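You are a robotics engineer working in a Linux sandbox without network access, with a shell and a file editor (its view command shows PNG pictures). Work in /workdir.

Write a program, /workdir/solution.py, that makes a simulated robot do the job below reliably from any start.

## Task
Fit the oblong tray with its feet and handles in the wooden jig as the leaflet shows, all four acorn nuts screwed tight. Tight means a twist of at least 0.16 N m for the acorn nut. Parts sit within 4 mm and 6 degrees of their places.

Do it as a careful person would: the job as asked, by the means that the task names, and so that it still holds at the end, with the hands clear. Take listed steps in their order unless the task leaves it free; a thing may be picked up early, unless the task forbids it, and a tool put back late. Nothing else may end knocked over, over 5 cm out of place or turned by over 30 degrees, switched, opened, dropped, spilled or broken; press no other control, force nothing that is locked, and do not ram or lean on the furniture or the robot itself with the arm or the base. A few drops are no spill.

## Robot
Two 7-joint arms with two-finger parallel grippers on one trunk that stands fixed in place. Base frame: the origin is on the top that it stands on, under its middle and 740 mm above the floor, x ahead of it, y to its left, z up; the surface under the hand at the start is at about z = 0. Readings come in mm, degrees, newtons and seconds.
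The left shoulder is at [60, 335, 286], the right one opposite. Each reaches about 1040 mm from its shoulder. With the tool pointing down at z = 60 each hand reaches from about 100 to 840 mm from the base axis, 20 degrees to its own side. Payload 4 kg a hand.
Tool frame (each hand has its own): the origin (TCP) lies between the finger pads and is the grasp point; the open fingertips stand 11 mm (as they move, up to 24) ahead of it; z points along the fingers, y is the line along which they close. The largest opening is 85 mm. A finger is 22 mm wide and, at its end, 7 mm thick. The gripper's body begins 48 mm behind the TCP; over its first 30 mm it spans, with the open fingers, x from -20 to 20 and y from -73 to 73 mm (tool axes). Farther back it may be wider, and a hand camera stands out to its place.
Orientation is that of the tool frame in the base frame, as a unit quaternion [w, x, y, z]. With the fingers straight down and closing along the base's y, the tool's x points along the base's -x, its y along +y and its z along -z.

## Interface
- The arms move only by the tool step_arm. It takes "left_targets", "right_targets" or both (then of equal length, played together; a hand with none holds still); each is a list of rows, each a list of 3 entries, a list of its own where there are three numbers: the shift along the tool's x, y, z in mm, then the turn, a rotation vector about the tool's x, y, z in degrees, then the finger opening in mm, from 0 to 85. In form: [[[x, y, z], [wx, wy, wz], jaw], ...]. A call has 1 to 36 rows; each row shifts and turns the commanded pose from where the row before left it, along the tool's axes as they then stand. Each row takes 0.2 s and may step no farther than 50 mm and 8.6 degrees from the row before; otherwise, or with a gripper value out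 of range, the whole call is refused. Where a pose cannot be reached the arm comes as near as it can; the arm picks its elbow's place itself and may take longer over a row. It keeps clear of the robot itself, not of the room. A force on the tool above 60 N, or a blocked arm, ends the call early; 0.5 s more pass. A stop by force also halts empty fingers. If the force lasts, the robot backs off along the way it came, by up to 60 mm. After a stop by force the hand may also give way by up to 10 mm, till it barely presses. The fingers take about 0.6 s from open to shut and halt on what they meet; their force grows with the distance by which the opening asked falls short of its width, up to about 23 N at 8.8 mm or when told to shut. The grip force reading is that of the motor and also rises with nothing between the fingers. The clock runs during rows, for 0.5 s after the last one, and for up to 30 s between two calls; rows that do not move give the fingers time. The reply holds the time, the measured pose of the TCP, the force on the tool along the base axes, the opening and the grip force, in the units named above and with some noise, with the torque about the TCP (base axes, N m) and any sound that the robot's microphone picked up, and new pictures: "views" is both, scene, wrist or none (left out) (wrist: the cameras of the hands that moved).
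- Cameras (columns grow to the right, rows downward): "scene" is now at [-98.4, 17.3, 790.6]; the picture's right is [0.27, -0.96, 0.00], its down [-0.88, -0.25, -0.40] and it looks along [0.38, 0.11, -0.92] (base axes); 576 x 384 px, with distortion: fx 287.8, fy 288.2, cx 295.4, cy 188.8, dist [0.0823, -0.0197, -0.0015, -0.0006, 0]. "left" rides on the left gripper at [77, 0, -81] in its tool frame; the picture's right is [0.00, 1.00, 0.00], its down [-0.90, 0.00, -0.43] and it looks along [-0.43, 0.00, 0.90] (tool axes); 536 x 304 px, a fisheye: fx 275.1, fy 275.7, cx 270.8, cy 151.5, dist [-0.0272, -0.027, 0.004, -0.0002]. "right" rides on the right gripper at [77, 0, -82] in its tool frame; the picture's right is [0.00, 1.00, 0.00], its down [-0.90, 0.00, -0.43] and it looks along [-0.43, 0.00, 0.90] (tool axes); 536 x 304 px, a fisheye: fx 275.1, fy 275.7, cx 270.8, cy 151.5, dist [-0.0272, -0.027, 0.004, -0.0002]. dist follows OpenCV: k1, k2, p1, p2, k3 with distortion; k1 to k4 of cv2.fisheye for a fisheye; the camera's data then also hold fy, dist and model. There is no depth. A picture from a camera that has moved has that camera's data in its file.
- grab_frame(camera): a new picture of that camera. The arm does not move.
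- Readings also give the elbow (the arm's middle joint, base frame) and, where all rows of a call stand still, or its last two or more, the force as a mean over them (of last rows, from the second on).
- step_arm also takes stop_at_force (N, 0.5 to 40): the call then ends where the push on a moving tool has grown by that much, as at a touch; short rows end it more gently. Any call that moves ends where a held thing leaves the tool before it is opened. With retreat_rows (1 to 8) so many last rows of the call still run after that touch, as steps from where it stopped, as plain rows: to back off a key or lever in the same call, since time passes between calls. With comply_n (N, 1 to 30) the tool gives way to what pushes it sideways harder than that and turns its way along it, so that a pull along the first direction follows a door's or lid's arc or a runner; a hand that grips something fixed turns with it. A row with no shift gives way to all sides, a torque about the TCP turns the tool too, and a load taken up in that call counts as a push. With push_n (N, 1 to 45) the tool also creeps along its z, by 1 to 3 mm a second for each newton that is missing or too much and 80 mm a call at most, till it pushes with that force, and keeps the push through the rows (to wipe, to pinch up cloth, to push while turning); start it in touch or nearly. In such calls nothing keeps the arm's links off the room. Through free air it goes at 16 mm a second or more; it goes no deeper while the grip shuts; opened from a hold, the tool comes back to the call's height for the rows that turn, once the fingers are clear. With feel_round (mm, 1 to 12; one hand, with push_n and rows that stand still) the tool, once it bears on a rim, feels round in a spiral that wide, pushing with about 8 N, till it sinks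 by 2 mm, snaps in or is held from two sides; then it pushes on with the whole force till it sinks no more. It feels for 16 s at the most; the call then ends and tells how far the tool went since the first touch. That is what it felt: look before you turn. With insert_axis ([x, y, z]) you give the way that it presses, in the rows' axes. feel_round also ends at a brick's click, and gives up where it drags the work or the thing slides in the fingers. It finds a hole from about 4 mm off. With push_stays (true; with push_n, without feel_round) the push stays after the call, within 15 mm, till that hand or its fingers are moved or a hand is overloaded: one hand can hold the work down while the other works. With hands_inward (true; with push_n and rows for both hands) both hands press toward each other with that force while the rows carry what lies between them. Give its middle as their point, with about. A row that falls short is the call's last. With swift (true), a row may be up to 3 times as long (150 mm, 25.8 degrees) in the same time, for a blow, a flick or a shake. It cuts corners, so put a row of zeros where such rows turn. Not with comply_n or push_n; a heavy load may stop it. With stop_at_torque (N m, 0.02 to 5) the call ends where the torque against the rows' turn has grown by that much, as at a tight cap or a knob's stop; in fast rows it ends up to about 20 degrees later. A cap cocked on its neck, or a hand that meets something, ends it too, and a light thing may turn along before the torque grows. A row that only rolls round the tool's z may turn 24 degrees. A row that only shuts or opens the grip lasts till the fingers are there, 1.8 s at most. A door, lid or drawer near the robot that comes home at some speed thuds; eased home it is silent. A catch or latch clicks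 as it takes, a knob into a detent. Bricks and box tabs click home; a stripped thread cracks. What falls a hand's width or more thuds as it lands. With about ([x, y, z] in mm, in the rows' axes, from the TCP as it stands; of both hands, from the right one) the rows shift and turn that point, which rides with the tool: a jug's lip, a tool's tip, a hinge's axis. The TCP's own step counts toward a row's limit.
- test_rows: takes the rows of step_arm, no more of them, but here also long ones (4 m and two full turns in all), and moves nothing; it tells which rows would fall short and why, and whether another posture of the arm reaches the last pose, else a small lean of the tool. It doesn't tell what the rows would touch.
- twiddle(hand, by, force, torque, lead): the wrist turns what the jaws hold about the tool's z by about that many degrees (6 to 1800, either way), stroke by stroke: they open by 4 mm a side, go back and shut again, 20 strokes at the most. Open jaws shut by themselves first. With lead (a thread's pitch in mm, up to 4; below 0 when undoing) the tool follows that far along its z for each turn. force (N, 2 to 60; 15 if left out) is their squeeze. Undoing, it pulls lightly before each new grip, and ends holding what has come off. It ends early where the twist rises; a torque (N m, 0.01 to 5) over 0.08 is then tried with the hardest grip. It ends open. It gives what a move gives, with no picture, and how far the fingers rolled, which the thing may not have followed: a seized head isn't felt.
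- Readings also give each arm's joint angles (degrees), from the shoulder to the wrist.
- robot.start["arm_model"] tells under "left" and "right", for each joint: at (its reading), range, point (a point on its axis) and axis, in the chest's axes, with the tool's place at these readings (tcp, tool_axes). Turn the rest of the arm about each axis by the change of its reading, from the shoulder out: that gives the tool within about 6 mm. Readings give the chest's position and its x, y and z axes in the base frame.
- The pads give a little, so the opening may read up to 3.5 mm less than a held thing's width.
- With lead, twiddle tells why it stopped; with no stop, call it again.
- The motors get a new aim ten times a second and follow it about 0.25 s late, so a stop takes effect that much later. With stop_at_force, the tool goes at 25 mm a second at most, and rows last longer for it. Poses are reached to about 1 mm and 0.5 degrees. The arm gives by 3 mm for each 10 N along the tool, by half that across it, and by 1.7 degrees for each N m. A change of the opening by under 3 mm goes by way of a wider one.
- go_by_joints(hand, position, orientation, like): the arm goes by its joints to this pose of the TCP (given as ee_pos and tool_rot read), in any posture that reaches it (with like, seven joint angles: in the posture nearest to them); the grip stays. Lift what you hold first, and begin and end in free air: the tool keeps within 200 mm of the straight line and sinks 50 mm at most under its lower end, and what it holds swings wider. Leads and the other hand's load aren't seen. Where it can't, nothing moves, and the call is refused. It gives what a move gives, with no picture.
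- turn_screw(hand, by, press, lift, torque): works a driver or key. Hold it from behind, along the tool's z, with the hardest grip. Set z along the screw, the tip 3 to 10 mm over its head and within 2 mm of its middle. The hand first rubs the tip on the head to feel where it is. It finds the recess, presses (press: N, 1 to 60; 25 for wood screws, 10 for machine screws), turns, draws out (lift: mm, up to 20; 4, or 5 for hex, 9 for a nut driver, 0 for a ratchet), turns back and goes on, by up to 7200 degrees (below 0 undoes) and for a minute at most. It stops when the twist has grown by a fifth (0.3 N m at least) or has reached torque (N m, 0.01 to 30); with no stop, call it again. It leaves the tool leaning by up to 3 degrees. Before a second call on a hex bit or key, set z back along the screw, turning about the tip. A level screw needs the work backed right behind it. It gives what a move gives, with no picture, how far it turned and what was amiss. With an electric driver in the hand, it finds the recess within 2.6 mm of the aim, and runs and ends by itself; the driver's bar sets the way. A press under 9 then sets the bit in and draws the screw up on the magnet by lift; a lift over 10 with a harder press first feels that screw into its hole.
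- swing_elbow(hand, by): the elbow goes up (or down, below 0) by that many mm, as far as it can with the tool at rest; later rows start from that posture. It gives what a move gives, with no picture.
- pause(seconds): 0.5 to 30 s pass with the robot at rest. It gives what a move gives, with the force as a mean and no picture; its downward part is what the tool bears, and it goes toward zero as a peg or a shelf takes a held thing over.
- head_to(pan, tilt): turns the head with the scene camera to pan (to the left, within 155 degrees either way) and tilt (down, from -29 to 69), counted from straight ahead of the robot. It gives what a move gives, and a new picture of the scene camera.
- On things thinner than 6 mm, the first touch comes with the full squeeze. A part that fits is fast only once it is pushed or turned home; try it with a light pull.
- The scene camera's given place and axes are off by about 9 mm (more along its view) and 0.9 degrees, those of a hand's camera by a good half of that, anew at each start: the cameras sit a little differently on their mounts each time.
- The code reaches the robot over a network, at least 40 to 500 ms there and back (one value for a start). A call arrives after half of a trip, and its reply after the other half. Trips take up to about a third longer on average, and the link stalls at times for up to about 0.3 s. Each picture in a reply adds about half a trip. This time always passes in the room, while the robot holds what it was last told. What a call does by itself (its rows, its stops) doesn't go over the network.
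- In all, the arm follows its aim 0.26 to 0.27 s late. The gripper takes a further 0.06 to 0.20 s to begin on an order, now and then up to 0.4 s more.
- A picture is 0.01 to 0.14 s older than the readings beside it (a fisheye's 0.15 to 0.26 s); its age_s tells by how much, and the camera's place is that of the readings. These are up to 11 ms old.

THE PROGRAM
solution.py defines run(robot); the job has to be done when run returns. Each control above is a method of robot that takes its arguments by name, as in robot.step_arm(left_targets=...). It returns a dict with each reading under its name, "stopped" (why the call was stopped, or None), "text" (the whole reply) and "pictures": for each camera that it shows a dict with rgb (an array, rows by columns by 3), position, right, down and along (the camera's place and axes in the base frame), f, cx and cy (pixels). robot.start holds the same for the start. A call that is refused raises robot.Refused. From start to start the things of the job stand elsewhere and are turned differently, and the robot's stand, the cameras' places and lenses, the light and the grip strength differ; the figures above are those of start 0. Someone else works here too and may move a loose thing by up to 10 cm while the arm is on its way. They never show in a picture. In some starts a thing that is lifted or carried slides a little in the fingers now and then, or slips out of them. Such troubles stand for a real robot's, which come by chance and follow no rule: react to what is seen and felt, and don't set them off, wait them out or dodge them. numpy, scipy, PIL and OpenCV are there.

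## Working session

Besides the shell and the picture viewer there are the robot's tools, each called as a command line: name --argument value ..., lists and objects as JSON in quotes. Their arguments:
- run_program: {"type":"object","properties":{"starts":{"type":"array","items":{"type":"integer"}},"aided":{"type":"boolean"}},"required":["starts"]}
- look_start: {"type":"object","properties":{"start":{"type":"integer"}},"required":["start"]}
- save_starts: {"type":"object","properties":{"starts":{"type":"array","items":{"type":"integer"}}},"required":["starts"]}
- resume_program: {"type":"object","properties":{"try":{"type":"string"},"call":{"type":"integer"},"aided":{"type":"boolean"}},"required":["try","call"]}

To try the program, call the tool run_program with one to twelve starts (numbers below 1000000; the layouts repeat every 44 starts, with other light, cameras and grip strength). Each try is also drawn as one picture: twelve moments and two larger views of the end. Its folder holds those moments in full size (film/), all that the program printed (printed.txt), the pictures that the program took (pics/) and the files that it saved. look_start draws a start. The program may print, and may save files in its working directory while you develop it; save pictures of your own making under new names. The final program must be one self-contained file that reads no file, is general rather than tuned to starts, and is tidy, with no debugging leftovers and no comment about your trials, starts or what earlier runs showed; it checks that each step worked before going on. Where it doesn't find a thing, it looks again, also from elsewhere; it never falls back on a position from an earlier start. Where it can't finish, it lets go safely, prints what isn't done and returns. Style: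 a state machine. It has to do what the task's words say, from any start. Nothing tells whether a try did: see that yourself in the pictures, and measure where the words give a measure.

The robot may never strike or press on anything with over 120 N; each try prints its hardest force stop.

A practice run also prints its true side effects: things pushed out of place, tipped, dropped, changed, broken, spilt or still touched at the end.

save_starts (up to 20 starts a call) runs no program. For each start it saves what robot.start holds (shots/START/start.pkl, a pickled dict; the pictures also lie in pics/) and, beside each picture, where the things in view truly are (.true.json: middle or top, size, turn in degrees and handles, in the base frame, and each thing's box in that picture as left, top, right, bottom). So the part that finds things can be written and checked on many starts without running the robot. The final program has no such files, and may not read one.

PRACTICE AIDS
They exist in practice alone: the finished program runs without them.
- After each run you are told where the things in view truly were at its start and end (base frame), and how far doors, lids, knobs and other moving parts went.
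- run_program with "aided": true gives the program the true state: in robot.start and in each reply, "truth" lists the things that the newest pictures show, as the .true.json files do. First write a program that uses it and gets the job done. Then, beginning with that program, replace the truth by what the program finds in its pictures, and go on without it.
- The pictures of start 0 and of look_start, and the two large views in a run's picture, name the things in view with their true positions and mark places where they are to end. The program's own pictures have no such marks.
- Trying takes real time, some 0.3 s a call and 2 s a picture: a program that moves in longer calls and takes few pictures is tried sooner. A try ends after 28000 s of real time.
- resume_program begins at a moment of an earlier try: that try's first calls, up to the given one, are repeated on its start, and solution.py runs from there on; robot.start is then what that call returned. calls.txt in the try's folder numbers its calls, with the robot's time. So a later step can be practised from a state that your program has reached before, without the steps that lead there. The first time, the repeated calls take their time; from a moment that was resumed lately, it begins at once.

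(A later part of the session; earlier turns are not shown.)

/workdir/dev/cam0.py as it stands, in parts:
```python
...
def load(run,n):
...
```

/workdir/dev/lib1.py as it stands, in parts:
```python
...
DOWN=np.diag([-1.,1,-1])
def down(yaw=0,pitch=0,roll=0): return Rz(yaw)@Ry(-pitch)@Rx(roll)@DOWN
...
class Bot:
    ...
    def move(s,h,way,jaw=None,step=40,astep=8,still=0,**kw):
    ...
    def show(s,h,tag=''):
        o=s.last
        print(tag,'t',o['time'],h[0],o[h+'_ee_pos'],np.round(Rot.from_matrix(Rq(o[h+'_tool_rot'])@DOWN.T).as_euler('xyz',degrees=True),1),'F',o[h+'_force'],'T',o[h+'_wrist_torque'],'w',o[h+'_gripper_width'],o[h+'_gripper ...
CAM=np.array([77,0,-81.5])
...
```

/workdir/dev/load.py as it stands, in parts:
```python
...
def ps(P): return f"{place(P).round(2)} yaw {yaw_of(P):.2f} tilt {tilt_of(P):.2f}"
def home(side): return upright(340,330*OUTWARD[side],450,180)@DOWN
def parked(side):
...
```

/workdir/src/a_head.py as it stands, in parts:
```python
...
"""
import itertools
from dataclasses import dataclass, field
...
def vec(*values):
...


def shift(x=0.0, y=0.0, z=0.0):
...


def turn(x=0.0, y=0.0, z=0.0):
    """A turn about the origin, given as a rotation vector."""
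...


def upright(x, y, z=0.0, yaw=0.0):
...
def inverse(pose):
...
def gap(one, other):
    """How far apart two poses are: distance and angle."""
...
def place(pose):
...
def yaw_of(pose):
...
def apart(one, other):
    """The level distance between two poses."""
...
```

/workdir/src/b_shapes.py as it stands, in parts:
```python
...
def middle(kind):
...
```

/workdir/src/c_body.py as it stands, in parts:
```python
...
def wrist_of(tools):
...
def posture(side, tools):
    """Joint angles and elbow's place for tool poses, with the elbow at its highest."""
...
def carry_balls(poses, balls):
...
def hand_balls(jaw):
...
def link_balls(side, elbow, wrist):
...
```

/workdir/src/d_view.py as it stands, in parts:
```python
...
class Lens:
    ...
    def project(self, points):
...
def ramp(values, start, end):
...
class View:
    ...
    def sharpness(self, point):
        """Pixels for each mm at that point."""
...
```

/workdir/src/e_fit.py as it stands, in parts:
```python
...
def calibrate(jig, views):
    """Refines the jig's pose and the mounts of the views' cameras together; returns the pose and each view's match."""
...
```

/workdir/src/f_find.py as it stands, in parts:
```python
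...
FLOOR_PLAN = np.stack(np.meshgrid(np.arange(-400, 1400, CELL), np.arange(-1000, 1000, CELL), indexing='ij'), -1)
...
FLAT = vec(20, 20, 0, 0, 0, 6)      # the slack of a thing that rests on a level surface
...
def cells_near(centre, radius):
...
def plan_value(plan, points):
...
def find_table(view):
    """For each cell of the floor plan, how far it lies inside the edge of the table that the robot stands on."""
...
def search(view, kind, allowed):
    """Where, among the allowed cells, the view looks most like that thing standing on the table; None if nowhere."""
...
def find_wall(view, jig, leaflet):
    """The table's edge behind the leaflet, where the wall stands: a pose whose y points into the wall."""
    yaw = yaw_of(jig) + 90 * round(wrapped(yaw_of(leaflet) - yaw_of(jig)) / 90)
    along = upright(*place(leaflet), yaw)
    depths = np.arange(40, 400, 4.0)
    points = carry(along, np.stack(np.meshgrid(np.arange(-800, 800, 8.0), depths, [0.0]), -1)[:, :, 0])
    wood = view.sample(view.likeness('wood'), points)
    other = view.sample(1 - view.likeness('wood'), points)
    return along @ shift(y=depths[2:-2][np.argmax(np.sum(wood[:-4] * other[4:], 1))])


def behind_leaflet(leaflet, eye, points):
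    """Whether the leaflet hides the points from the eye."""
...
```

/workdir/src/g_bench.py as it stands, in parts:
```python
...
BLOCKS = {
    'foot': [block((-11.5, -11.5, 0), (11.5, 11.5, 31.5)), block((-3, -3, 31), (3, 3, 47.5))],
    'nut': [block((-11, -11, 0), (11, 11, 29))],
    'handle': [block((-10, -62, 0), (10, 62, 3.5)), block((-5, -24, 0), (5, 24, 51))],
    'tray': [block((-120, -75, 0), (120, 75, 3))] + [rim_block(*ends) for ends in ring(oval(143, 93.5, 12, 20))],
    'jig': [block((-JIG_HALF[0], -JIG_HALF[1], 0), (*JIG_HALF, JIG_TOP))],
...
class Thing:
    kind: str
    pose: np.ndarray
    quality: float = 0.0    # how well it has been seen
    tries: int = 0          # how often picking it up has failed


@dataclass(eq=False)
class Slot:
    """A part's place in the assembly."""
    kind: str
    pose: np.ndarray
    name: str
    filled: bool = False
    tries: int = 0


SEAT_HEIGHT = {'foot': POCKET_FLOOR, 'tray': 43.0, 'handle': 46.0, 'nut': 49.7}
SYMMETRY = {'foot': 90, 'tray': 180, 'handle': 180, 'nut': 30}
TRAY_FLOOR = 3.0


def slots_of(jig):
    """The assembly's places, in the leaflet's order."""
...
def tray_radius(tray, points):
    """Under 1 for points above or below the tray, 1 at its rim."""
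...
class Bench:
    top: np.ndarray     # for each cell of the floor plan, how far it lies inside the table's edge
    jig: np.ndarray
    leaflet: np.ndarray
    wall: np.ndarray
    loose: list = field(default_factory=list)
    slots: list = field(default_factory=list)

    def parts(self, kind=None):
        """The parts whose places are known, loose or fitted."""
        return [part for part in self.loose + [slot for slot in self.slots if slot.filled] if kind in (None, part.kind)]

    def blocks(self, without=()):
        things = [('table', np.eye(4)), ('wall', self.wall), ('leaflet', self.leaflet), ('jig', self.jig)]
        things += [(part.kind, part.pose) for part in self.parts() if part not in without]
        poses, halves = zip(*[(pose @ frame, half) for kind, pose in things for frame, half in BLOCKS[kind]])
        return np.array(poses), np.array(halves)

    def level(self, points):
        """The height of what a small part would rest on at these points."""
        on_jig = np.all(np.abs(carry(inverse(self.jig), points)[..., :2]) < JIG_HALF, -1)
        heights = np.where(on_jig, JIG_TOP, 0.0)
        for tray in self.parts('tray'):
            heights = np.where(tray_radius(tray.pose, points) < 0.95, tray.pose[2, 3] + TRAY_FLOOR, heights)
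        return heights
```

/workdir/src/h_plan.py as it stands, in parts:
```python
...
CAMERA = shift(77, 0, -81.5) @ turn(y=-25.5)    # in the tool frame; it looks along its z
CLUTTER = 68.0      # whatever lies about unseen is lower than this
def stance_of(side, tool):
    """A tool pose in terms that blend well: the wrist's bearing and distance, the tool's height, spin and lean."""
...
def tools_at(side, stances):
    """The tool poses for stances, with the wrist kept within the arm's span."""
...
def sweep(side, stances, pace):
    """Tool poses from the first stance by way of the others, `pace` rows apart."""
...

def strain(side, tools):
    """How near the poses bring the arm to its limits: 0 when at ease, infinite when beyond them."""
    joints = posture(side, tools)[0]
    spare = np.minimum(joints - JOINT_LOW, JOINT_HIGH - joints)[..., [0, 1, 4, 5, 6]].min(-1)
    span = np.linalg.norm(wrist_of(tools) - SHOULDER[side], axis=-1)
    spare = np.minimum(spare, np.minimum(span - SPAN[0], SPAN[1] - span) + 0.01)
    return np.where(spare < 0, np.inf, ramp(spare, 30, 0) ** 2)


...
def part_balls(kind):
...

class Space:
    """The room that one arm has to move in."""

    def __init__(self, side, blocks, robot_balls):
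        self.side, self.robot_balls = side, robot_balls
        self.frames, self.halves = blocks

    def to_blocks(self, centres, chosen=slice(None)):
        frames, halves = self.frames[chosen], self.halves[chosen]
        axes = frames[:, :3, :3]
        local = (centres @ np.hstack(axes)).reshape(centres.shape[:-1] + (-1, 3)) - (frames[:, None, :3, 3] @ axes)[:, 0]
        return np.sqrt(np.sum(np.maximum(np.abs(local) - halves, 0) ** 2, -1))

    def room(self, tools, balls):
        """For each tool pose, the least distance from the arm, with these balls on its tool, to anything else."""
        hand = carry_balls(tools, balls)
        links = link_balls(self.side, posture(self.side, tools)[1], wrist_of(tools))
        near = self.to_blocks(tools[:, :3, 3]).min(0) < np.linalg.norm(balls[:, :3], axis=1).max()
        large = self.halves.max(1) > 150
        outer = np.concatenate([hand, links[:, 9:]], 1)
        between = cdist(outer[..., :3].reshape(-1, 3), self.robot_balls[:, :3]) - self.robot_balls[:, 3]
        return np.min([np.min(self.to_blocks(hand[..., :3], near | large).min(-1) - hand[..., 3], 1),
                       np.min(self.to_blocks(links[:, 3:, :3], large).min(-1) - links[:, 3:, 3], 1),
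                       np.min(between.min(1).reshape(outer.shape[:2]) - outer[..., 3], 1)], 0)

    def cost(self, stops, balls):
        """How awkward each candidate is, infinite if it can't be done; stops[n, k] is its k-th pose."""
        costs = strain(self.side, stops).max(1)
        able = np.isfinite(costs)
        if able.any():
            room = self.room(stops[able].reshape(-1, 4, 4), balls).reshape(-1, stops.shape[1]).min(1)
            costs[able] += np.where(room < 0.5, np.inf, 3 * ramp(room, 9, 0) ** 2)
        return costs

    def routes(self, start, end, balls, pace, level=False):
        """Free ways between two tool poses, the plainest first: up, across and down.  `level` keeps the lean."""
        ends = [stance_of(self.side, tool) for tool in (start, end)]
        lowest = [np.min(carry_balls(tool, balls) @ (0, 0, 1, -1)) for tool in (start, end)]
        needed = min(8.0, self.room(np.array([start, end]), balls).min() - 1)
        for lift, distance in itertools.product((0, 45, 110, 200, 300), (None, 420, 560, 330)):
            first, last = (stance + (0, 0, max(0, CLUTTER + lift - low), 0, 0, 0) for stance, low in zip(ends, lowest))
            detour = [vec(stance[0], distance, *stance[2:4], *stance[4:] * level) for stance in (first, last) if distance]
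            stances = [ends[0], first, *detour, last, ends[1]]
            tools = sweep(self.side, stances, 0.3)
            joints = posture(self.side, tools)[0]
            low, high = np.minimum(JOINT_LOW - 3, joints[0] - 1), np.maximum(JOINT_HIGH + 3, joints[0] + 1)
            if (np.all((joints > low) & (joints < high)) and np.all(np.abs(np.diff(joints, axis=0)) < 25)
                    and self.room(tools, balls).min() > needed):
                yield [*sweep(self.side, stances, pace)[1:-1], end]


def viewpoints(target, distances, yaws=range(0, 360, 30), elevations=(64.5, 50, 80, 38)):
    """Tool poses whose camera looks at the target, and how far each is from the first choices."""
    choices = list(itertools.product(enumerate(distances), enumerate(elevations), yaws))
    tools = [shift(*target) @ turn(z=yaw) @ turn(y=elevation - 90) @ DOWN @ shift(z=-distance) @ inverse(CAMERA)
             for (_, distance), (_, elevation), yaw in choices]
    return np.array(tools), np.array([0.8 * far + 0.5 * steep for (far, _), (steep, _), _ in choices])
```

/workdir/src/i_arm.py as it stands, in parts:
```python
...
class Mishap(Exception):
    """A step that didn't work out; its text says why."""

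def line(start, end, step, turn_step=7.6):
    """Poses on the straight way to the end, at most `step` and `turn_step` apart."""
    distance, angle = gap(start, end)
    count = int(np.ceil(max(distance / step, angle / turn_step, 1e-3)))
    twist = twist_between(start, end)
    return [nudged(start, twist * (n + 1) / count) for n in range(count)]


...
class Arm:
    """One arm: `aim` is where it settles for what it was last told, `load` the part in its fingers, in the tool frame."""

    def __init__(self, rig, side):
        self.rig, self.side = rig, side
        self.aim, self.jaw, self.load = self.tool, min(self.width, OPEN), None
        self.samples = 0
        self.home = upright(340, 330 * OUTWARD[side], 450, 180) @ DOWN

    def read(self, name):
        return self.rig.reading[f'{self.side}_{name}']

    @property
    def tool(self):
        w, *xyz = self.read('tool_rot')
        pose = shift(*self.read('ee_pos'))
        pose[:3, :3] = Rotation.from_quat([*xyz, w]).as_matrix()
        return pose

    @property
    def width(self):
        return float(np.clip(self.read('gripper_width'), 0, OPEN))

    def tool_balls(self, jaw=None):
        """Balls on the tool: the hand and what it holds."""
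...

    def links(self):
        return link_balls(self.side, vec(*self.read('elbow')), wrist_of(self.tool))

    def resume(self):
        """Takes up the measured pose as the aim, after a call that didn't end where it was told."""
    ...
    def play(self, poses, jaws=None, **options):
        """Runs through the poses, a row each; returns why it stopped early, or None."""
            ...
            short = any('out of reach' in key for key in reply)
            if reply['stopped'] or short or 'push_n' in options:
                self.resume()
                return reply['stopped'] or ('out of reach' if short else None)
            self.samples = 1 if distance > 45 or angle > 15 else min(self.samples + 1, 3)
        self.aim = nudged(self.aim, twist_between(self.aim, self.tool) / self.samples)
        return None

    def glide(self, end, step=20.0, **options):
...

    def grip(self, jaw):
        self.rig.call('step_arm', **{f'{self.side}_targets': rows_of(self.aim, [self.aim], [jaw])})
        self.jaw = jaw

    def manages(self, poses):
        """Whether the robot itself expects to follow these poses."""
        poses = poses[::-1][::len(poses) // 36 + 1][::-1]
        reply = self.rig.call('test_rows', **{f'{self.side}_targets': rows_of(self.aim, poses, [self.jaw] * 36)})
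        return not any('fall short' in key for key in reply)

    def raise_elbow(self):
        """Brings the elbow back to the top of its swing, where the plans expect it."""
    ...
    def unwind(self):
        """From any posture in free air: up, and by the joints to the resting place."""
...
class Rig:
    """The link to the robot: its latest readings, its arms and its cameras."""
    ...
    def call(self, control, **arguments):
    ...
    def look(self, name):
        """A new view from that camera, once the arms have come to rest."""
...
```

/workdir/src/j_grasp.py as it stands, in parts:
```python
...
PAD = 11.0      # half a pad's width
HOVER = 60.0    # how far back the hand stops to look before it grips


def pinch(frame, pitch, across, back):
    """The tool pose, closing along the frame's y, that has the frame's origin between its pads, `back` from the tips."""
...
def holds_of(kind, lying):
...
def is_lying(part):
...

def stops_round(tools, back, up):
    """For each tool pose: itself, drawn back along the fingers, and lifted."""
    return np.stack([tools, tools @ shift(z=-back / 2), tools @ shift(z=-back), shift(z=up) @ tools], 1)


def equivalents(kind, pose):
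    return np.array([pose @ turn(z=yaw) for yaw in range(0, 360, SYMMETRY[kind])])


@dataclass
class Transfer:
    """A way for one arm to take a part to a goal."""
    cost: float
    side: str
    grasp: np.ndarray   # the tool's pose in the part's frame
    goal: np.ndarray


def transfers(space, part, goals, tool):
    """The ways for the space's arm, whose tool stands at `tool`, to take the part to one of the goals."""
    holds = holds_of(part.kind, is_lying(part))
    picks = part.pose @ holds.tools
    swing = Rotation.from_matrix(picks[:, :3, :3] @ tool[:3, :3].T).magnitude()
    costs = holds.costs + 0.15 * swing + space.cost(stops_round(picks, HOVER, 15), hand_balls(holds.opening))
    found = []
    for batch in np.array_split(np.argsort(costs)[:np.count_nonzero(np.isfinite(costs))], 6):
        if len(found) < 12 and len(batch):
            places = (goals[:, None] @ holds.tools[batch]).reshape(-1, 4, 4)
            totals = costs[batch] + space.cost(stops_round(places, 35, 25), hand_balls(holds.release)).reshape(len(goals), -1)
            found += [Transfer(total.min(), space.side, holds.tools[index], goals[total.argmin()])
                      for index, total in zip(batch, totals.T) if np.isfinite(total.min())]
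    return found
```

View /workdir/tmp/m.png

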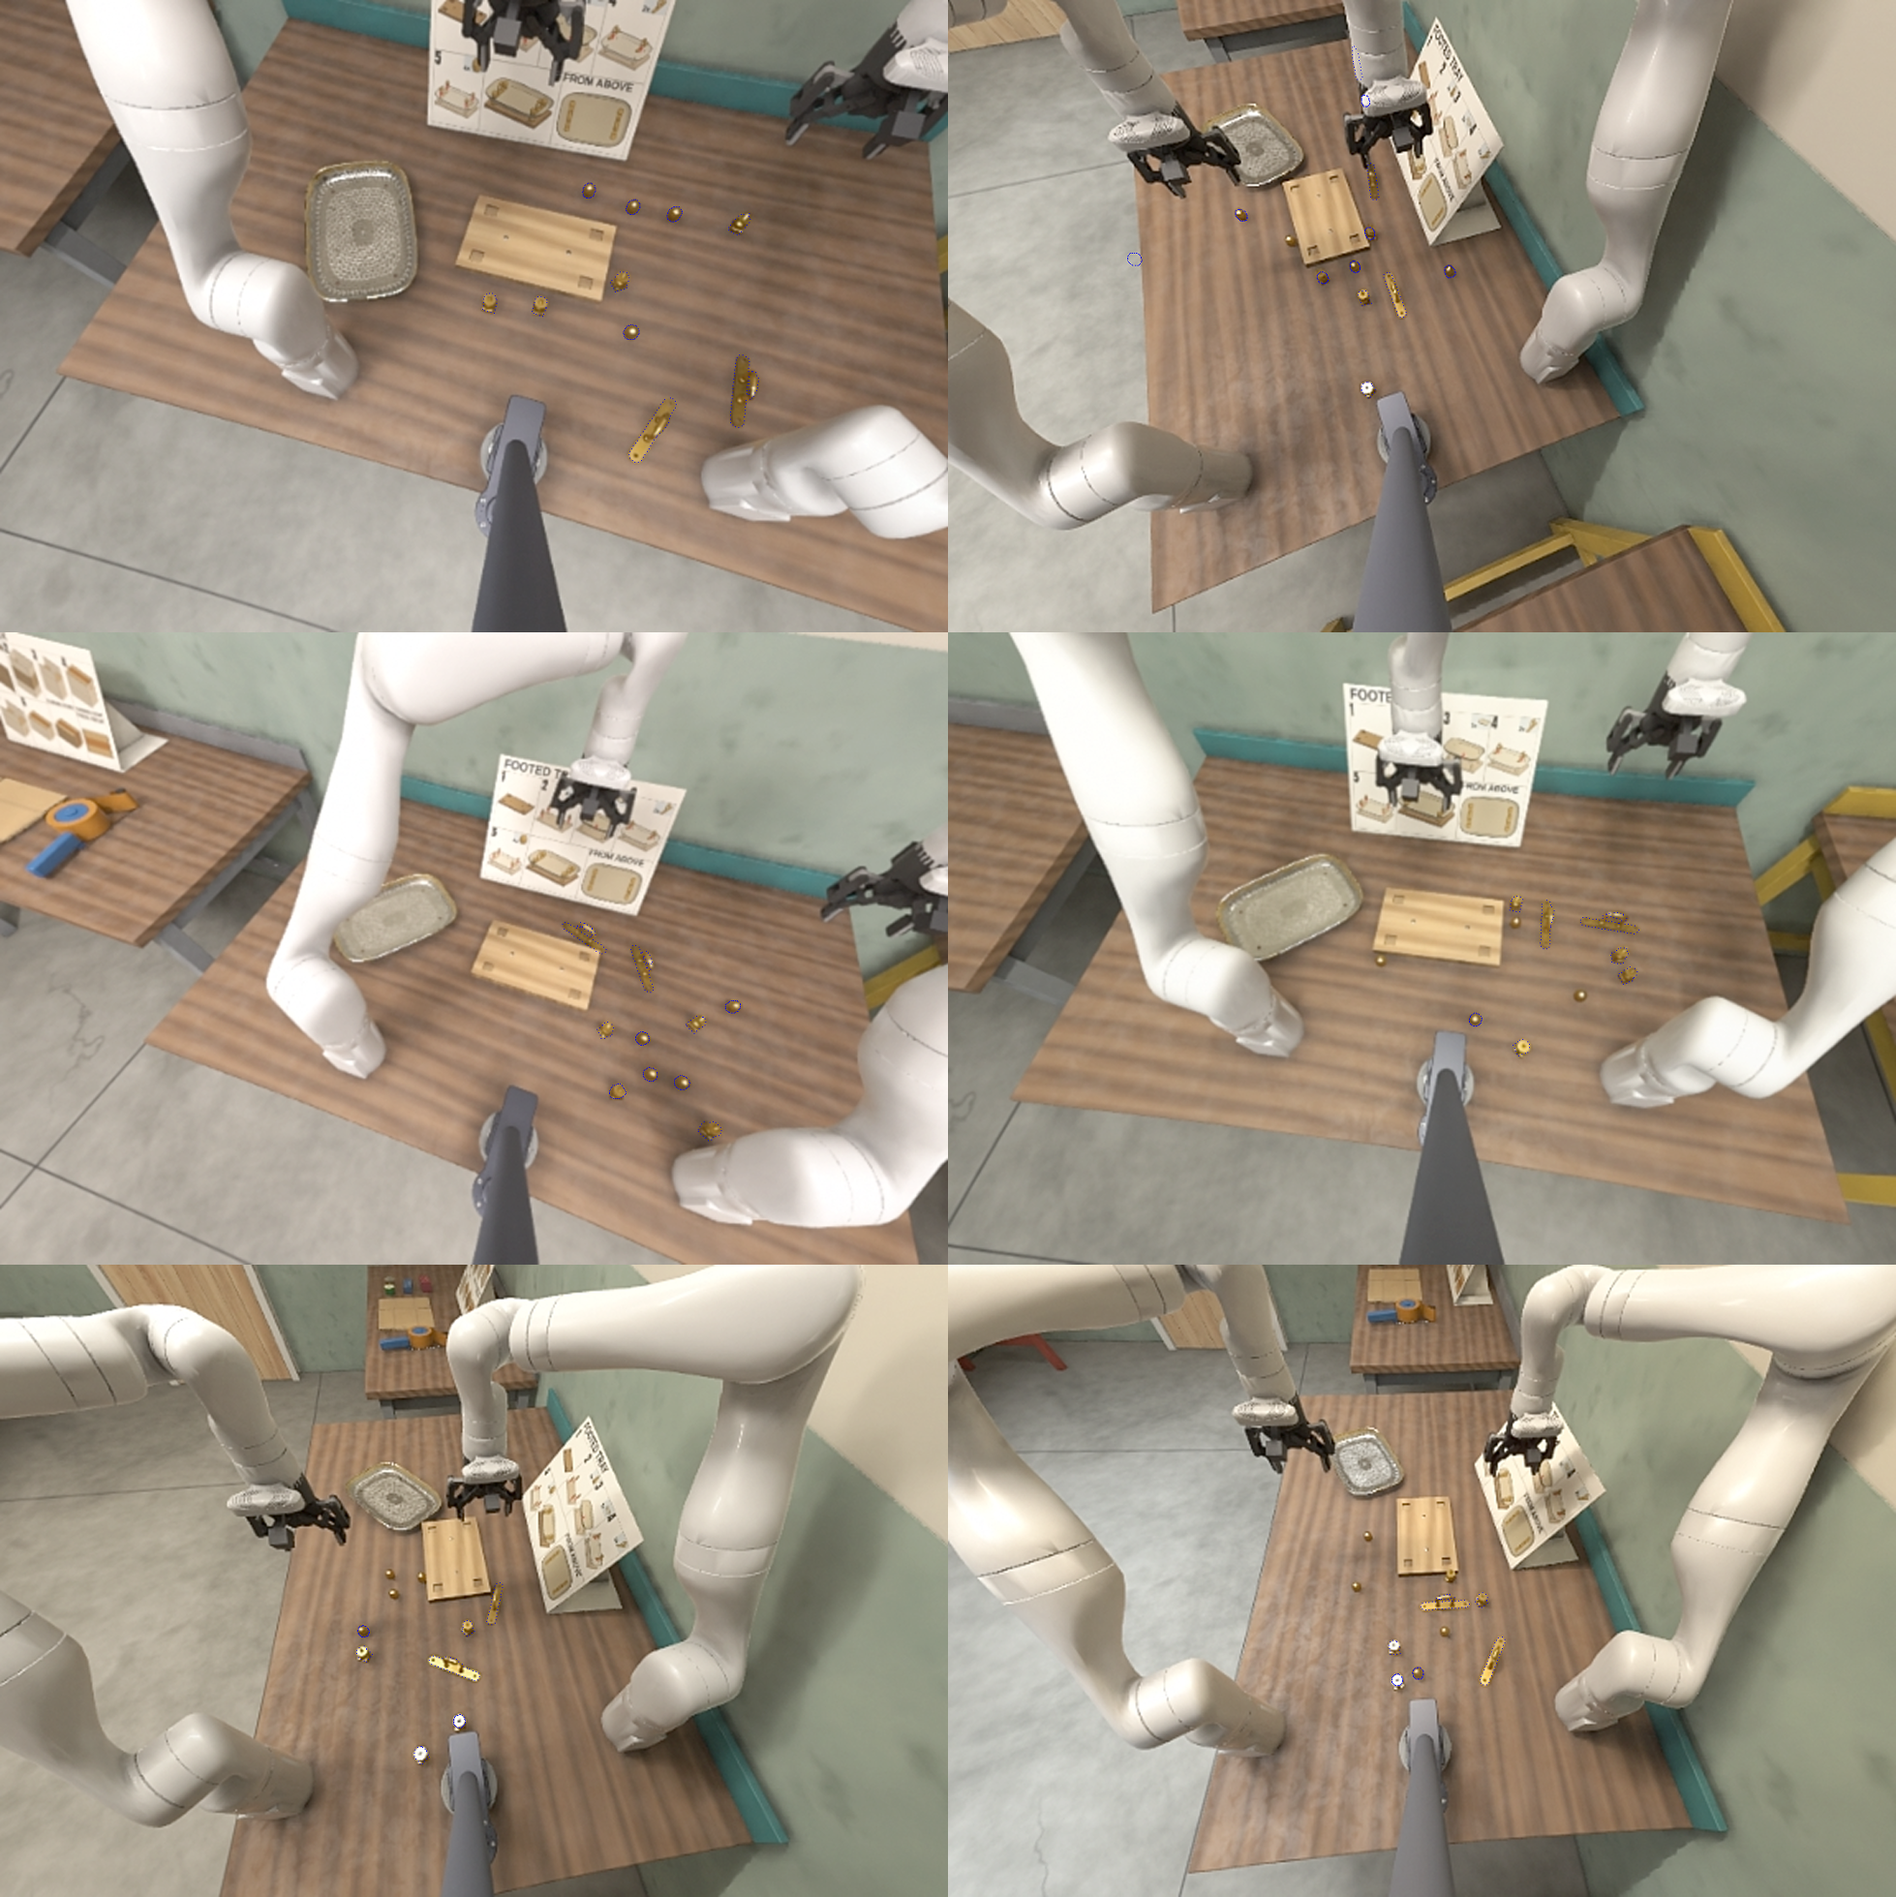

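```bash
cd /workdir; python3 - <<'E'
def sub(p,a,b):
    s=open(p).read(); assert a in s,(p,a); open(p,'w').write(s.replace(a,b))
p='src/h_plan.py'
s=open(p).read()
old=s[s.index("class Space:"):s.index("def viewpoints")]
new='''class Space:
    """The room that one arm has to move in."""

    def __init__(self, side, blocks, robot_balls):
        self.side, self.robot_balls = side, robot_balls
        self.frames, self.halves = blocks

    def to_blocks(self, balls, chosen=slice(None), skim=False):
        """From each ball to each block; with `skim`, a fingertip that stays above a block counts as well clear of it."""
        frames, halves = self.frames[chosen], self.halves[chosen]
        axes, radii = frames[:, :3, :3], balls[..., 3:]
        local = (balls[..., :3] @ np.hstack(axes)).reshape(balls.shape[:-1] + (-1, 3)) - (frames[:, None, :3, 3] @ axes)[:, 0]
        beyond = np.maximum(np.abs(local) - halves, 0)
        distances = np.sqrt(np.einsum('...k,...k', beyond, beyond)) - radii
        return distances + 9 * ((beyond[..., 2] > radii + 0.5) & (radii < 5)) if skim else distances

    def room(self, tools, balls, skim=False):
        """For each tool pose, the least distance from the arm, with these balls on its tool, to anything else."""
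        hand = carry_balls(tools, balls)
        links = link_balls(self.side, posture(self.side, tools)[1], wrist_of(tools))
        near = self.to_blocks(np.c_[tools[:, :3, 3], np.full(len(tools), 280)]).min(0) < 0
        large = self.halves.max(1) > 150
        outer = np.concatenate([hand, links[:, 9:]], 1)
        between = cdist(outer[..., :3].reshape(-1, 3), self.robot_balls[:, :3]) - self.robot_balls[:, 3]
        return np.min([self.to_blocks(hand, near | large, skim).min((1, 2)), self.to_blocks(links[:, 3:], large).min((1, 2)),
                       np.min(between.min(1).reshape(outer.shape[:2]) - outer[..., 3], 1)], 0)

    def cost(self, stops, balls):
        """How awkward each candidate is, infinite if it can't be done; stops[n, k] is its k-th pose."""
        costs = strain(self.side, stops).max(1)
        able = np.isfinite(costs)
        if able.any():
            room = self.room(stops[able].reshape(-1, 4, 4), balls, skim=True).reshape(-1, stops.shape[1]).min(1)
            costs[able] += np.where(room < 0.5, np.inf, 3 * ramp(room, 9, 0) ** 2)
        return costs

    def passable(self, stances, balls, needed):
        tools = sweep(self.side, stances, 0.3)
        joints = posture(self.side, tools)[0]
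        low, high = np.minimum(JOINT_LOW - 3, joints[0] - 1), np.maximum(JOINT_HIGH + 3, joints[0] + 1)
        return (np.all((joints > low) & (joints < high)) and np.all(np.abs(np.diff(joints, axis=0)) < 25)
                and self.room(tools, balls).min() > needed)

    def routes(self, start, end, balls, level=False):
        """Free ways between two tool poses as stances, the plainest first: up, across and down; `level` keeps the lean."""
        ends = [stance_of(self.side, tool) for tool in (start, end)]
        lowest = [np.min(carry_balls(tool, balls) @ (0, 0, 1, -1)) for tool in (start, end)]
        rooms = self.room(np.array([start, end]), balls)
        for lift in (0, 45, 110, 200, 300):
            first, last = (stance + (0, 0, max(0, CLUTTER + lift - low), 0, 0, 0) for stance, low in zip(ends, lowest))
            if not all(self.passable(leg, balls, min(0.5, room - 1.5))
                       for leg, room in zip(([ends[0], first], [ends[1], last]), rooms)):
                return
            tops = self.room(tools_at(self.side, np.array([first, last])), balls)
            for distance in (None, 420, 560, 330):
                detour = [vec(stance[0], distance, *stance[2:4], *stance[4:] * level) for stance in (first, last) if distance]
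                if self.passable([first, *detour, last], balls, np.clip(tops.min() - 1, min(1, rooms[0] - 1.5), 8)):
                    yield [ends[0], first, *detour, last, ends[1]]


'''
open(p,'w').write(s.replace(old,new))
sub(p,"def viewpoints(target, distances, yaws=range(0, 360, 30), elevations=(64.5, 50, 80, 38)):","def viewpoints(target, distances, yaws, elevations=(64.5, 52, 77, 40)):")
sub(p,'''def strain(side, tools):''','''def swing(tools, tool):
    """The cost of the turn from one tool pose to each of the others."""
    return 0.15 * Rotation.from_matrix(tools[:, :3, :3] @ tool[:3, :3].T).magnitude()


def strain(side, tools):''')
p='src/j_grasp.py'
s=open(p).read()
old=s[s.index("def stops_round"):]
new='''def stops_round(tools, back, up):
    """For each tool pose: itself, drawn back along the fingers, and lifted."""
    return np.stack([tools, tools @ shift(z=-back / 2), tools @ shift(z=-back), shift(z=up) @ tools], 1)


def turned_about(pivot, angle):
    """A turn about the upright through a pose, clockwise as seen from above."""
    return shift(*place(pivot)) @ turn(z=-angle) @ shift(*-place(pivot))


def equivalents(kind, pose):
    return np.array([pose @ turn(z=yaw) for yaw in range(0, 360, SYMMETRY[kind])])


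@dataclass
class Transfer:
    """A way for one arm to take a part to a goal."""
    cost: float
    skew: float         # the share of the cost that is due to a poor hold
    side: str
    grasp: np.ndarray   # the tool's pose in the part's frame
    goal: np.ndarray


def place_costs(space, places, release, twist_about=None):
    stops = stops_round(places, 40, 25)
    if twist_about is not None:
        stops = np.concatenate([stops] + [turned_about(twist_about, share * FIRST_TURN) @ stops[:, :1] for share in (0.5, 1)], 1)
    return space.cost(stops, hand_balls(release))


def transfers(space, part, goals, tool, twist):
    """The best ways for the space's arm, with its tool at `tool`, to take the part to a goal and maybe twist it there."""
    holds = holds_of(part.kind, is_lying(part))
    picks = part.pose @ holds.tools
    costs = holds.costs + swing(picks, tool) + space.cost(stops_round(picks, HOVER, 15), hand_balls(holds.opening))
    order, found = np.argsort(costs)[:np.count_nonzero(np.isfinite(costs))], []
    for batch in (order[first:first + 24] for first in range(0, len(order), 24)):
        places = (goals[:, None] @ holds.tools[batch]).reshape(-1, 4, 4)
        extra = place_costs(space, places, holds.release, goals[0] if twist else None)
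        extra += swing(places @ np.tile(np.linalg.inv(picks[batch]), (len(goals), 1, 1)), np.eye(4)) / 2
        found += [Transfer(total.min(), holds.costs[index], space.side, holds.tools[index], goals[total.argmin()])
                  for index, total in zip(batch, (costs[batch] + extra.reshape(len(goals), -1)).T) if np.isfinite(total.min())]
        if len(found) >= 30:
            break
    return sorted(found, key=lambda transfer: transfer.cost)


def strokes(space, nut, tool):
    """Ways to turn a nut beside its handle, the best first: cost, the tool's pose before a stroke, and the stroke's angle."""
    found = []
    outward = yaw_of(upright(0, 0, 0, stance_of(space.side, nut @ DOWN)[0]))
    for lean, across, (first, last) in itertools.product((0, 3, 6), (90, 270), ((-48, 48), (-48, 0), (0, 48), (-24, 24))):
        leaning = turn(z=outward) @ turn(y=-lean) @ turn(z=yaw_of(nut) - outward + across)
        start = shift(*carry(nut, (0, 0, 13))) @ leaning @ DOWN @ shift(z=-16) @ turn(z=first)
        along = np.array([start @ turn(z=angle) for angle in range(0, last - first + 1, 12)])
        stops = np.concatenate([along, along[[0, -1]] @ shift(z=-40)])
        cost = space.cost(stops[None], hand_balls(STROKE_OPENING))[0] + lean + 96 / (last - first) + swing(along[:1], tool)[0]
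        found.append((cost, start, last - first))
    return sorted((stroke for stroke in found if np.isfinite(stroke[0])), key=lambda stroke: stroke[0])
'''
s=s.replace(old,new).replace("outward = yaw_of(upright(0, 0, 0, stance_of(space.side, nut @ DOWN)[0]))","outward = stance_of(space.side, nut @ DOWN)[0]")
s=s.replace("""HOVER = 60.0    # how far back the hand stops to look before it grips
""","""HOVER = 60.0    # how far back the hand stops to look before it grips
FIRST_TURN = 48.0       # given to a nut before the fingers first let go of it
STROKE_OPENING = 31
""")
open(p,'w').write(s)

p='src/g_bench.py'
sub(p,"""    tries: int = 0          # how often picking it up has failed
""","""    tries: int = 0          # how often picking it up has failed
    set_aside: bool = False
""")
sub(p,"""    filled: bool = False
    tries: int = 0
""","""    filled: bool = False
    tight: bool = False
    tries: int = 0

    @property
    def done(self):
        return self.filled and (self.tight or self.kind != 'nut')
""")
sub(p,"""    slots: list = field(default_factory=list)
""","""    slots: list = field(default_factory=list)
    doubt: float = 0.0  # how far the leaflet may be from where it seems
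""")
sub(p,"""        poses, halves = zip(*[(pose @ frame, half) for kind, pose in things for frame, half in BLOCKS[kind]])
""","""        poses, halves = zip(*[(pose @ frame, half + self.doubt * (kind == 'leaflet'))
                              for kind, pose in things for frame, half in BLOCKS[kind]])
""")
p='src/i_arm.py'
sub(p,"upright(340, 330 * OUTWARD[side], 450, 180) @ DOWN","upright(340, 260 * OUTWARD[side], 450, 180) @ DOWN")
sub(p,'''def line(start, end''','''class NoWay(Mishap):
    """An arm can't get somewhere; it hasn't set out."""


@dataclass
class Load:
    """A part in the fingers."""
    kind: str
    pose: np.ndarray    # in the tool frame
    width: float


def line(start, end''')
sub(p,"""`load` the part in its fingers, in the tool frame.""","""`load` the part in its fingers.""")
sub(p,'''    def links(self):''','''    @property
    def resting(self):
        return gap(self.aim, self.home)[0] < 30

    @property
    def holding(self):
        return self.load is not None and self.width > max(0.35 * self.load.width, self.load.width - 12)

    def links(self):''')
sub(p,'''            if reply['stopped'] or short or 'push_n' in options:
                self.resume()
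''','''            if reply['stopped'] or short or 'push_n' in options:
                self.resume()
                if self.load and not self.holding:
                    raise Mishap(f'the {self.load.kind} has slipped out of the fingers')
''')
sub(p,'''    def grip(self, jaw):''','''    def move(self, end, step=20.0, **options):
        """A glide that has to get to its end."""
        stop = self.glide(end, step, **options)
        if stop:
            raise Mishap(f'the {self.side} arm was stopped: {stop}')

    def grip(self, jaw):''')
sub(p,"""        poses = poses[::-1][::len(poses) // 36 + 1][::-1]
""","""        poses = poses[::-1][::(len(poses) - 1) // 36 + 1][::-1]
""")
sub('src/f_find.py','''    return along @ shift(y=depths[2:-2][np.argmax(np.sum(wood[:-4] * other[4:], 1))])
''','''    edge = along @ shift(y=depths[2:-2][np.argmax(np.sum(wood[:-4] * other[4:], 1))])
    return edge @ shift(y=max(0, np.max(carry(inverse(edge), list(SHOULDER.values()))[:, 1]) + 75))
''')
E
cat > src/l_motion.py <<'E'


# ---------------------------------------------------------------- getting about the bench

class Motion:
    """Moves the arms about the bench without touching anything; an idle arm waits at its resting place."""

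    def __init__(self, rig, bench):
        self.rig, self.bench = rig, bench
        self.looks = []     # the side, target and eye of each visit

    def space(self, arm, without=(), as_it_is=False):
        other = self.rig.other(arm)
        if as_it_is or other.load:
            balls = [carry_balls(other.tool, other.tool_balls()), other.links()]
        else:
            balls = [carry_balls(other.home, hand_balls(OPEN)),
                     link_balls(other.side, posture(other.side, other.home)[1], wrist_of(other.home))]
        return Space(arm.side, self.bench.blocks(without), np.vstack([TRUNK, *balls]))

    def travel(self, arm, end, jaw=None):
        jaw = arm.jaw if jaw is None else jaw
        tray = arm.load is not None and arm.load.kind == 'tray'
        balls = arm.tool_balls(max(jaw, arm.width))
        arm.raise_elbow()
        for route in itertools.islice(self.space(arm, as_it_is=True).routes(arm.aim, end, balls, level=tray), 4):
            way = [*sweep(arm.side, route, 0.5 if tray else 1)[1:-1], end]
            if arm.manages(way):
                stop = arm.play(way, [jaw] * len(way))
                if stop:
                    raise Mishap(f'the {arm.side} arm was stopped on its way: {stop}')
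                return
        raise NoWay(f'the {arm.side} arm finds no way to {place(end).round()}')

    def rest(self, arm):
        if not arm.resting and not arm.load:
            try:
                self.travel(arm, arm.home)
            except NoWay:
                arm.unwind()

    def go(self, arm, end, jaw=None):
        self.rest(self.rig.other(arm))
        self.travel(arm, end, jaw)

    def visit(self, target, distances=(230, 290, 360), arms=None, yaws=range(0, 360, 30)):
        """A view of the target from a free hand's camera, from another side than before where that can be had."""
        options = []
        for arm in arms or [arm for arm in self.rig.arms if not arm.load]:
            tools, costs = viewpoints(target, distances, yaws)
            eyes, balls = (tools @ CAMERA)[:, :3, 3], arm.tool_balls(max(arm.jaw, arm.width))
            costs += self.space(arm).cost(tools[:, None], balls + (0, 0, 0, 8)) + swing(tools, arm.aim) + 0.4 * arm.resting
            for side, before, eye in self.looks[-24:]:
                if side == arm.side and np.linalg.norm(before - target) < 40:
                    costs += 1.5 * ramp(np.linalg.norm(eyes - eye, axis=1), 160, 0)
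            options += [(cost, arm, tool, eye) for cost, tool, eye in zip(costs, tools, eyes)
                        if np.isfinite(cost) and not behind_leaflet(self.bench.leaflet, eye, target)
                        and np.min(carry_balls(tool, balls) @ (0, 0, 1, -1)) > CLUTTER]
        for _, arm, tool, eye in sorted(options, key=lambda option: option[0])[:12]:
            try:
                self.go(arm, tool)
            except NoWay:
                continue
            self.looks.append((arm.side, target, eye))
            return self.rig.look(arm.side)
        raise NoWay(f'no hand can look at {target.round()}')

    def rehearse(self, arm, part, transfer):
        """Whether the arm can get through a whole transfer."""
        self.rest(self.rig.other(arm))
        holds = holds_of(part.kind, is_lying(part))
        pick, put = part.pose @ transfer.grasp, transfer.goal @ transfer.grasp
        loaded = np.vstack([hand_balls(round(holds.width)), carry_balls(inverse(transfer.grasp), part_balls(part.kind))])
        there = next(self.space(arm).routes(arm.aim, pick @ shift(z=-HOVER), hand_balls(holds.opening)), None)
        onward = next(self.space(arm, [part]).routes(shift(z=12) @ pick, shift(z=25) @ put, loaded, part.kind == 'tray'), None)
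        return bool(there and onward) and arm.manages([*sweep(arm.side, there, 4)[1:], pick,
                                                       *sweep(arm.side, onward, 4)[1:], put])

    def plan(self, part, goals, twist=False, most_skew=np.inf):
        """A transfer of the part to one of the goals that has been rehearsed, or None."""
        options = [(arm, [transfer for transfer in transfers(self.space(arm, [part]), part, goals, arm.aim, twist)
                          if transfer.skew <= most_skew]) for arm in self.rig.arms]
        for arm, ways in sorted(options, key=lambda option: option[1][0].cost + 0.4 * option[0].resting if option[1] else 0):
            failed = []
            for transfer in ways:
                if len(failed) < 10 and all(gap(transfer.grasp, grasp)[1] > 17 for grasp in failed):
                    if self.rehearse(arm, part, transfer):
                        return transfer
                    failed.append(transfer.grasp)
        return None

    def free_places(self, kind, near, without=()):
        """Poses on clear table, within easy reach of both arms if there are any such, for setting a part down."""
        points = FLOOR_PLAN[::4, ::4].reshape(-1, 2)
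        reach = np.array([np.linalg.norm(points - shoulder[:2], axis=1) for shoulder in SHOULDER.values()])
        scores = np.abs(reach - 500).max(0) + 0.2 * np.linalg.norm(points - near[:2], axis=1)
        inside = (plan_value(self.bench.top, points) > (170 if kind == 'tray' else 90)) & (points[:, 0] > 180)
        points = points[inside][np.argsort(scores[inside])][:400]
        space = self.space(self.rig.arms[0], without)
        things = space.frames[:, 2, 3] > 0
        radius = {'tray': 185, 'handle': 100}.get(kind, 65)
        clear = space.to_blocks(np.c_[points, np.full(len(points), 15), np.full(len(points), radius)], things).min(1) > 0
        clear &= tray_radius(self.bench.jig, np.c_[points, 0 * points[:, 0]]) > 1 + radius / 150
        chosen = []
        for point in points[clear]:
            if len(chosen) < 4 and all(np.linalg.norm(point - other) > 70 for other in chosen):
                chosen.append(point)
        return np.array([upright(*point, 0, yaw) for point in chosen for yaw in range(0, 360, 45)]).reshape(-1, 4, 4)
E
cat > src/m_job.py <<'E'


# ---------------------------------------------------------------- the job

HEAD_POSES = ((0, 62), (-35, 58), (35, 58), (0, 45), (-75, 60), (75, 60))
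WELL_SEEN = 0.55
CATCH = {'foot': 7.0, 'tray': 15.5, 'handle': 12.5, 'nut': 2.5}     # how high over its seat a part can catch
PLAY = {'foot': 2.0, 'tray': 3.5, 'handle': 2.5, 'nut': 1.3}        # how high over its seat it still counts as in
THREAD = 6.3        # the depth that a nut is screwed down by, at 1 mm a turn
TIGHT = 0.18        # N m
MOST_TRIES = 7


@dataclass
class Task:
    """A part on its way to a slot or, with no slot, to a free place on the table."""
    part: Thing
    slot: Slot = None
    transfer: Transfer = None
    arm: Arm = None
    misses: int = 0


class Job:
    """The state machine: each state is a method that returns the next one, or None at the end."""

    def __init__(self, robot):
        self.rig = Rig(robot)
        self.bench = self.motion = self.task = self.scene = self.hunt = None
        self.stage = 'foot'
        self.mishaps = 0

    def run(self):
        state = self.survey
        for _ in range(900):
            try:
                state = state()
            except Mishap as mishap:
                print(f'{mishap}')
                self.mishaps += 1
                state = self.recover if self.mishaps < 45 else None
            if state is None:
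                break
        self.finish()

    # ---- getting to know the bench

    def survey(self):
        """Finds the table, the jig, the leaflet and the wall with the head camera."""
        for arm in self.rig.arms:
            arm.unwind()
        for pan, tilt in HEAD_POSES:
            self.rig.call('head_to', pan=pan, tilt=tilt)
            self.scene = self.rig.look('scene')
            top = find_table(self.scene)
            jig = search(self.scene, 'jig', (top > 70) & cells_near(vec(450, 0), 550))
            leaflet = jig and jig.match > 0.4 and self.find_leaflet(top, jig.pose)
            if leaflet:
                self.bench = Bench(top, jig.pose, leaflet.pose, find_wall(self.scene, jig.pose, leaflet.pose), doubt=25)
                self.motion = Motion(self.rig, self.bench)
                return self.measure_jig
        raise Mishap('the jig and the leaflet are not to be seen')

    def find_leaflet(self, top, jig):
        return search(self.scene, 'leaflet', (top > 40) & cells_near(place(jig), 600) & ~cells_near(place(jig), 170))

    def measure_jig(self):
        """Looks at both ends of the jig from all round, which gives its place and how each camera sits."""
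        bench, views = self.bench, []
        for arm in self.rig.arms:
            for number, spin in enumerate((45, 135, 225, 315)):
                for end in (STUD_X, -STUD_X)[::(-1) ** number]:
                    target = carry(bench.jig, (end, 0, JIG_TOP))
                    yaw = stance_of(arm.side, shift(*target) @ DOWN)[0] + OUTWARD[arm.side] * spin
                    with suppress(NoWay):
                        views.append(self.motion.visit(target, (235, 290), [arm], (yaw, yaw - 25, yaw + 25)))
        nearer = search(views[0], 'jig', cells_near(place(bench.jig), 80)) if views else None
        bench.jig, matches = calibrate(nearer.pose if nearer else bench.jig, views + [self.scene])
        for name in SIDES:
            if sum(match > 0.6 for view, match in zip(views, matches) if view.camera is self.rig.cameras[name]) < 3:
                raise Mishap(f'the {name} camera has not got the measure of the jig')
        bench.top, bench.slots, bench.doubt = find_table(self.scene), slots_of(bench.jig), 0
        leaflet = self.find_leaflet(bench.top, bench.jig)
        bench.leaflet = fit('leaflet', leaflet.pose if leaflet else bench.leaflet, views, FLAT, (22, 14, 8, 5, 3, 2)).pose
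        bench.wall = find_wall(self.scene, bench.jig, bench.leaflet)
        self.overlook(self.scene)
        for view in views:
            self.notice(view)
        return self.choose

    def overlook(self, view):
        """Takes hints of where the tray and the small parts are from the head camera."""
        bench = self.bench
        if not any(tray.kind == 'tray' and getattr(tray, 'quality', 1) >= WELL_SEEN for tray in bench.parts()):
            hidden = behind_leaflet(bench.leaflet, place(view.lens.pose), np.dstack([FLOOR_PLAN, 0 * bench.top]))
            tray = search(view, 'tray', (bench.top > 70) & ~hidden)
            if tray:
                bench.loose = [part for part in bench.loose if part.kind != 'tray'] + [Thing('tray', tray.pose)]
        notice(view, bench, lambda point: True)

    def notice(self, view, near=None):
        notice(view, self.bench, lambda point: view.sharpness(point) > 0.65 if near is None
               else np.linalg.norm(point[:2] - near[:2]) < 150)

    def places_to_look(self, kind):
        """Goes on looking for a kind of part, with a pause after each look: first at the hints, then everywhere."""
        for pan, tilt in (None, None), *HEAD_POSES[:3]:
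            if pan is not None:
                for arm in self.rig.arms:
                    self.motion.rest(arm)
                self.rig.call('head_to', pan=pan, tilt=tilt)
                self.overlook(self.rig.look('scene'))
                yield
            for _ in range(12):
                hints = [part for part in self.bench.loose if part.quality < WELL_SEEN and (kind == 'tray') == (part.kind == 'tray')]
                if hints:
                    self.follow(max(hints, key=lambda hint: (hint.kind == kind, hint.quality)))
                    yield
        points = FLOOR_PLAN[::24, ::24].reshape(-1, 2)
        reach = np.min([np.linalg.norm(points - shoulder[:2], axis=1) for shoulder in SHOULDER.values()], 0)
        points = points[(plan_value(self.bench.top, points) > 0) & (reach < 850)]
        for point in sorted(points, key=lambda point: np.linalg.norm(point - place(self.bench.jig)[:2])):
            with suppress(NoWay):
                self.notice(self.motion.visit(vec(*point, 0), (300, 360)))
                yield

    def follow(self, hint):
        """Looks at a part that has only been glimpsed, and forgets it if that doesn't bear it out."""
        with suppress(NoWay):
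            for _ in range(2):
                if hint.kind == 'tray':
                    self.measure_tray(hint)
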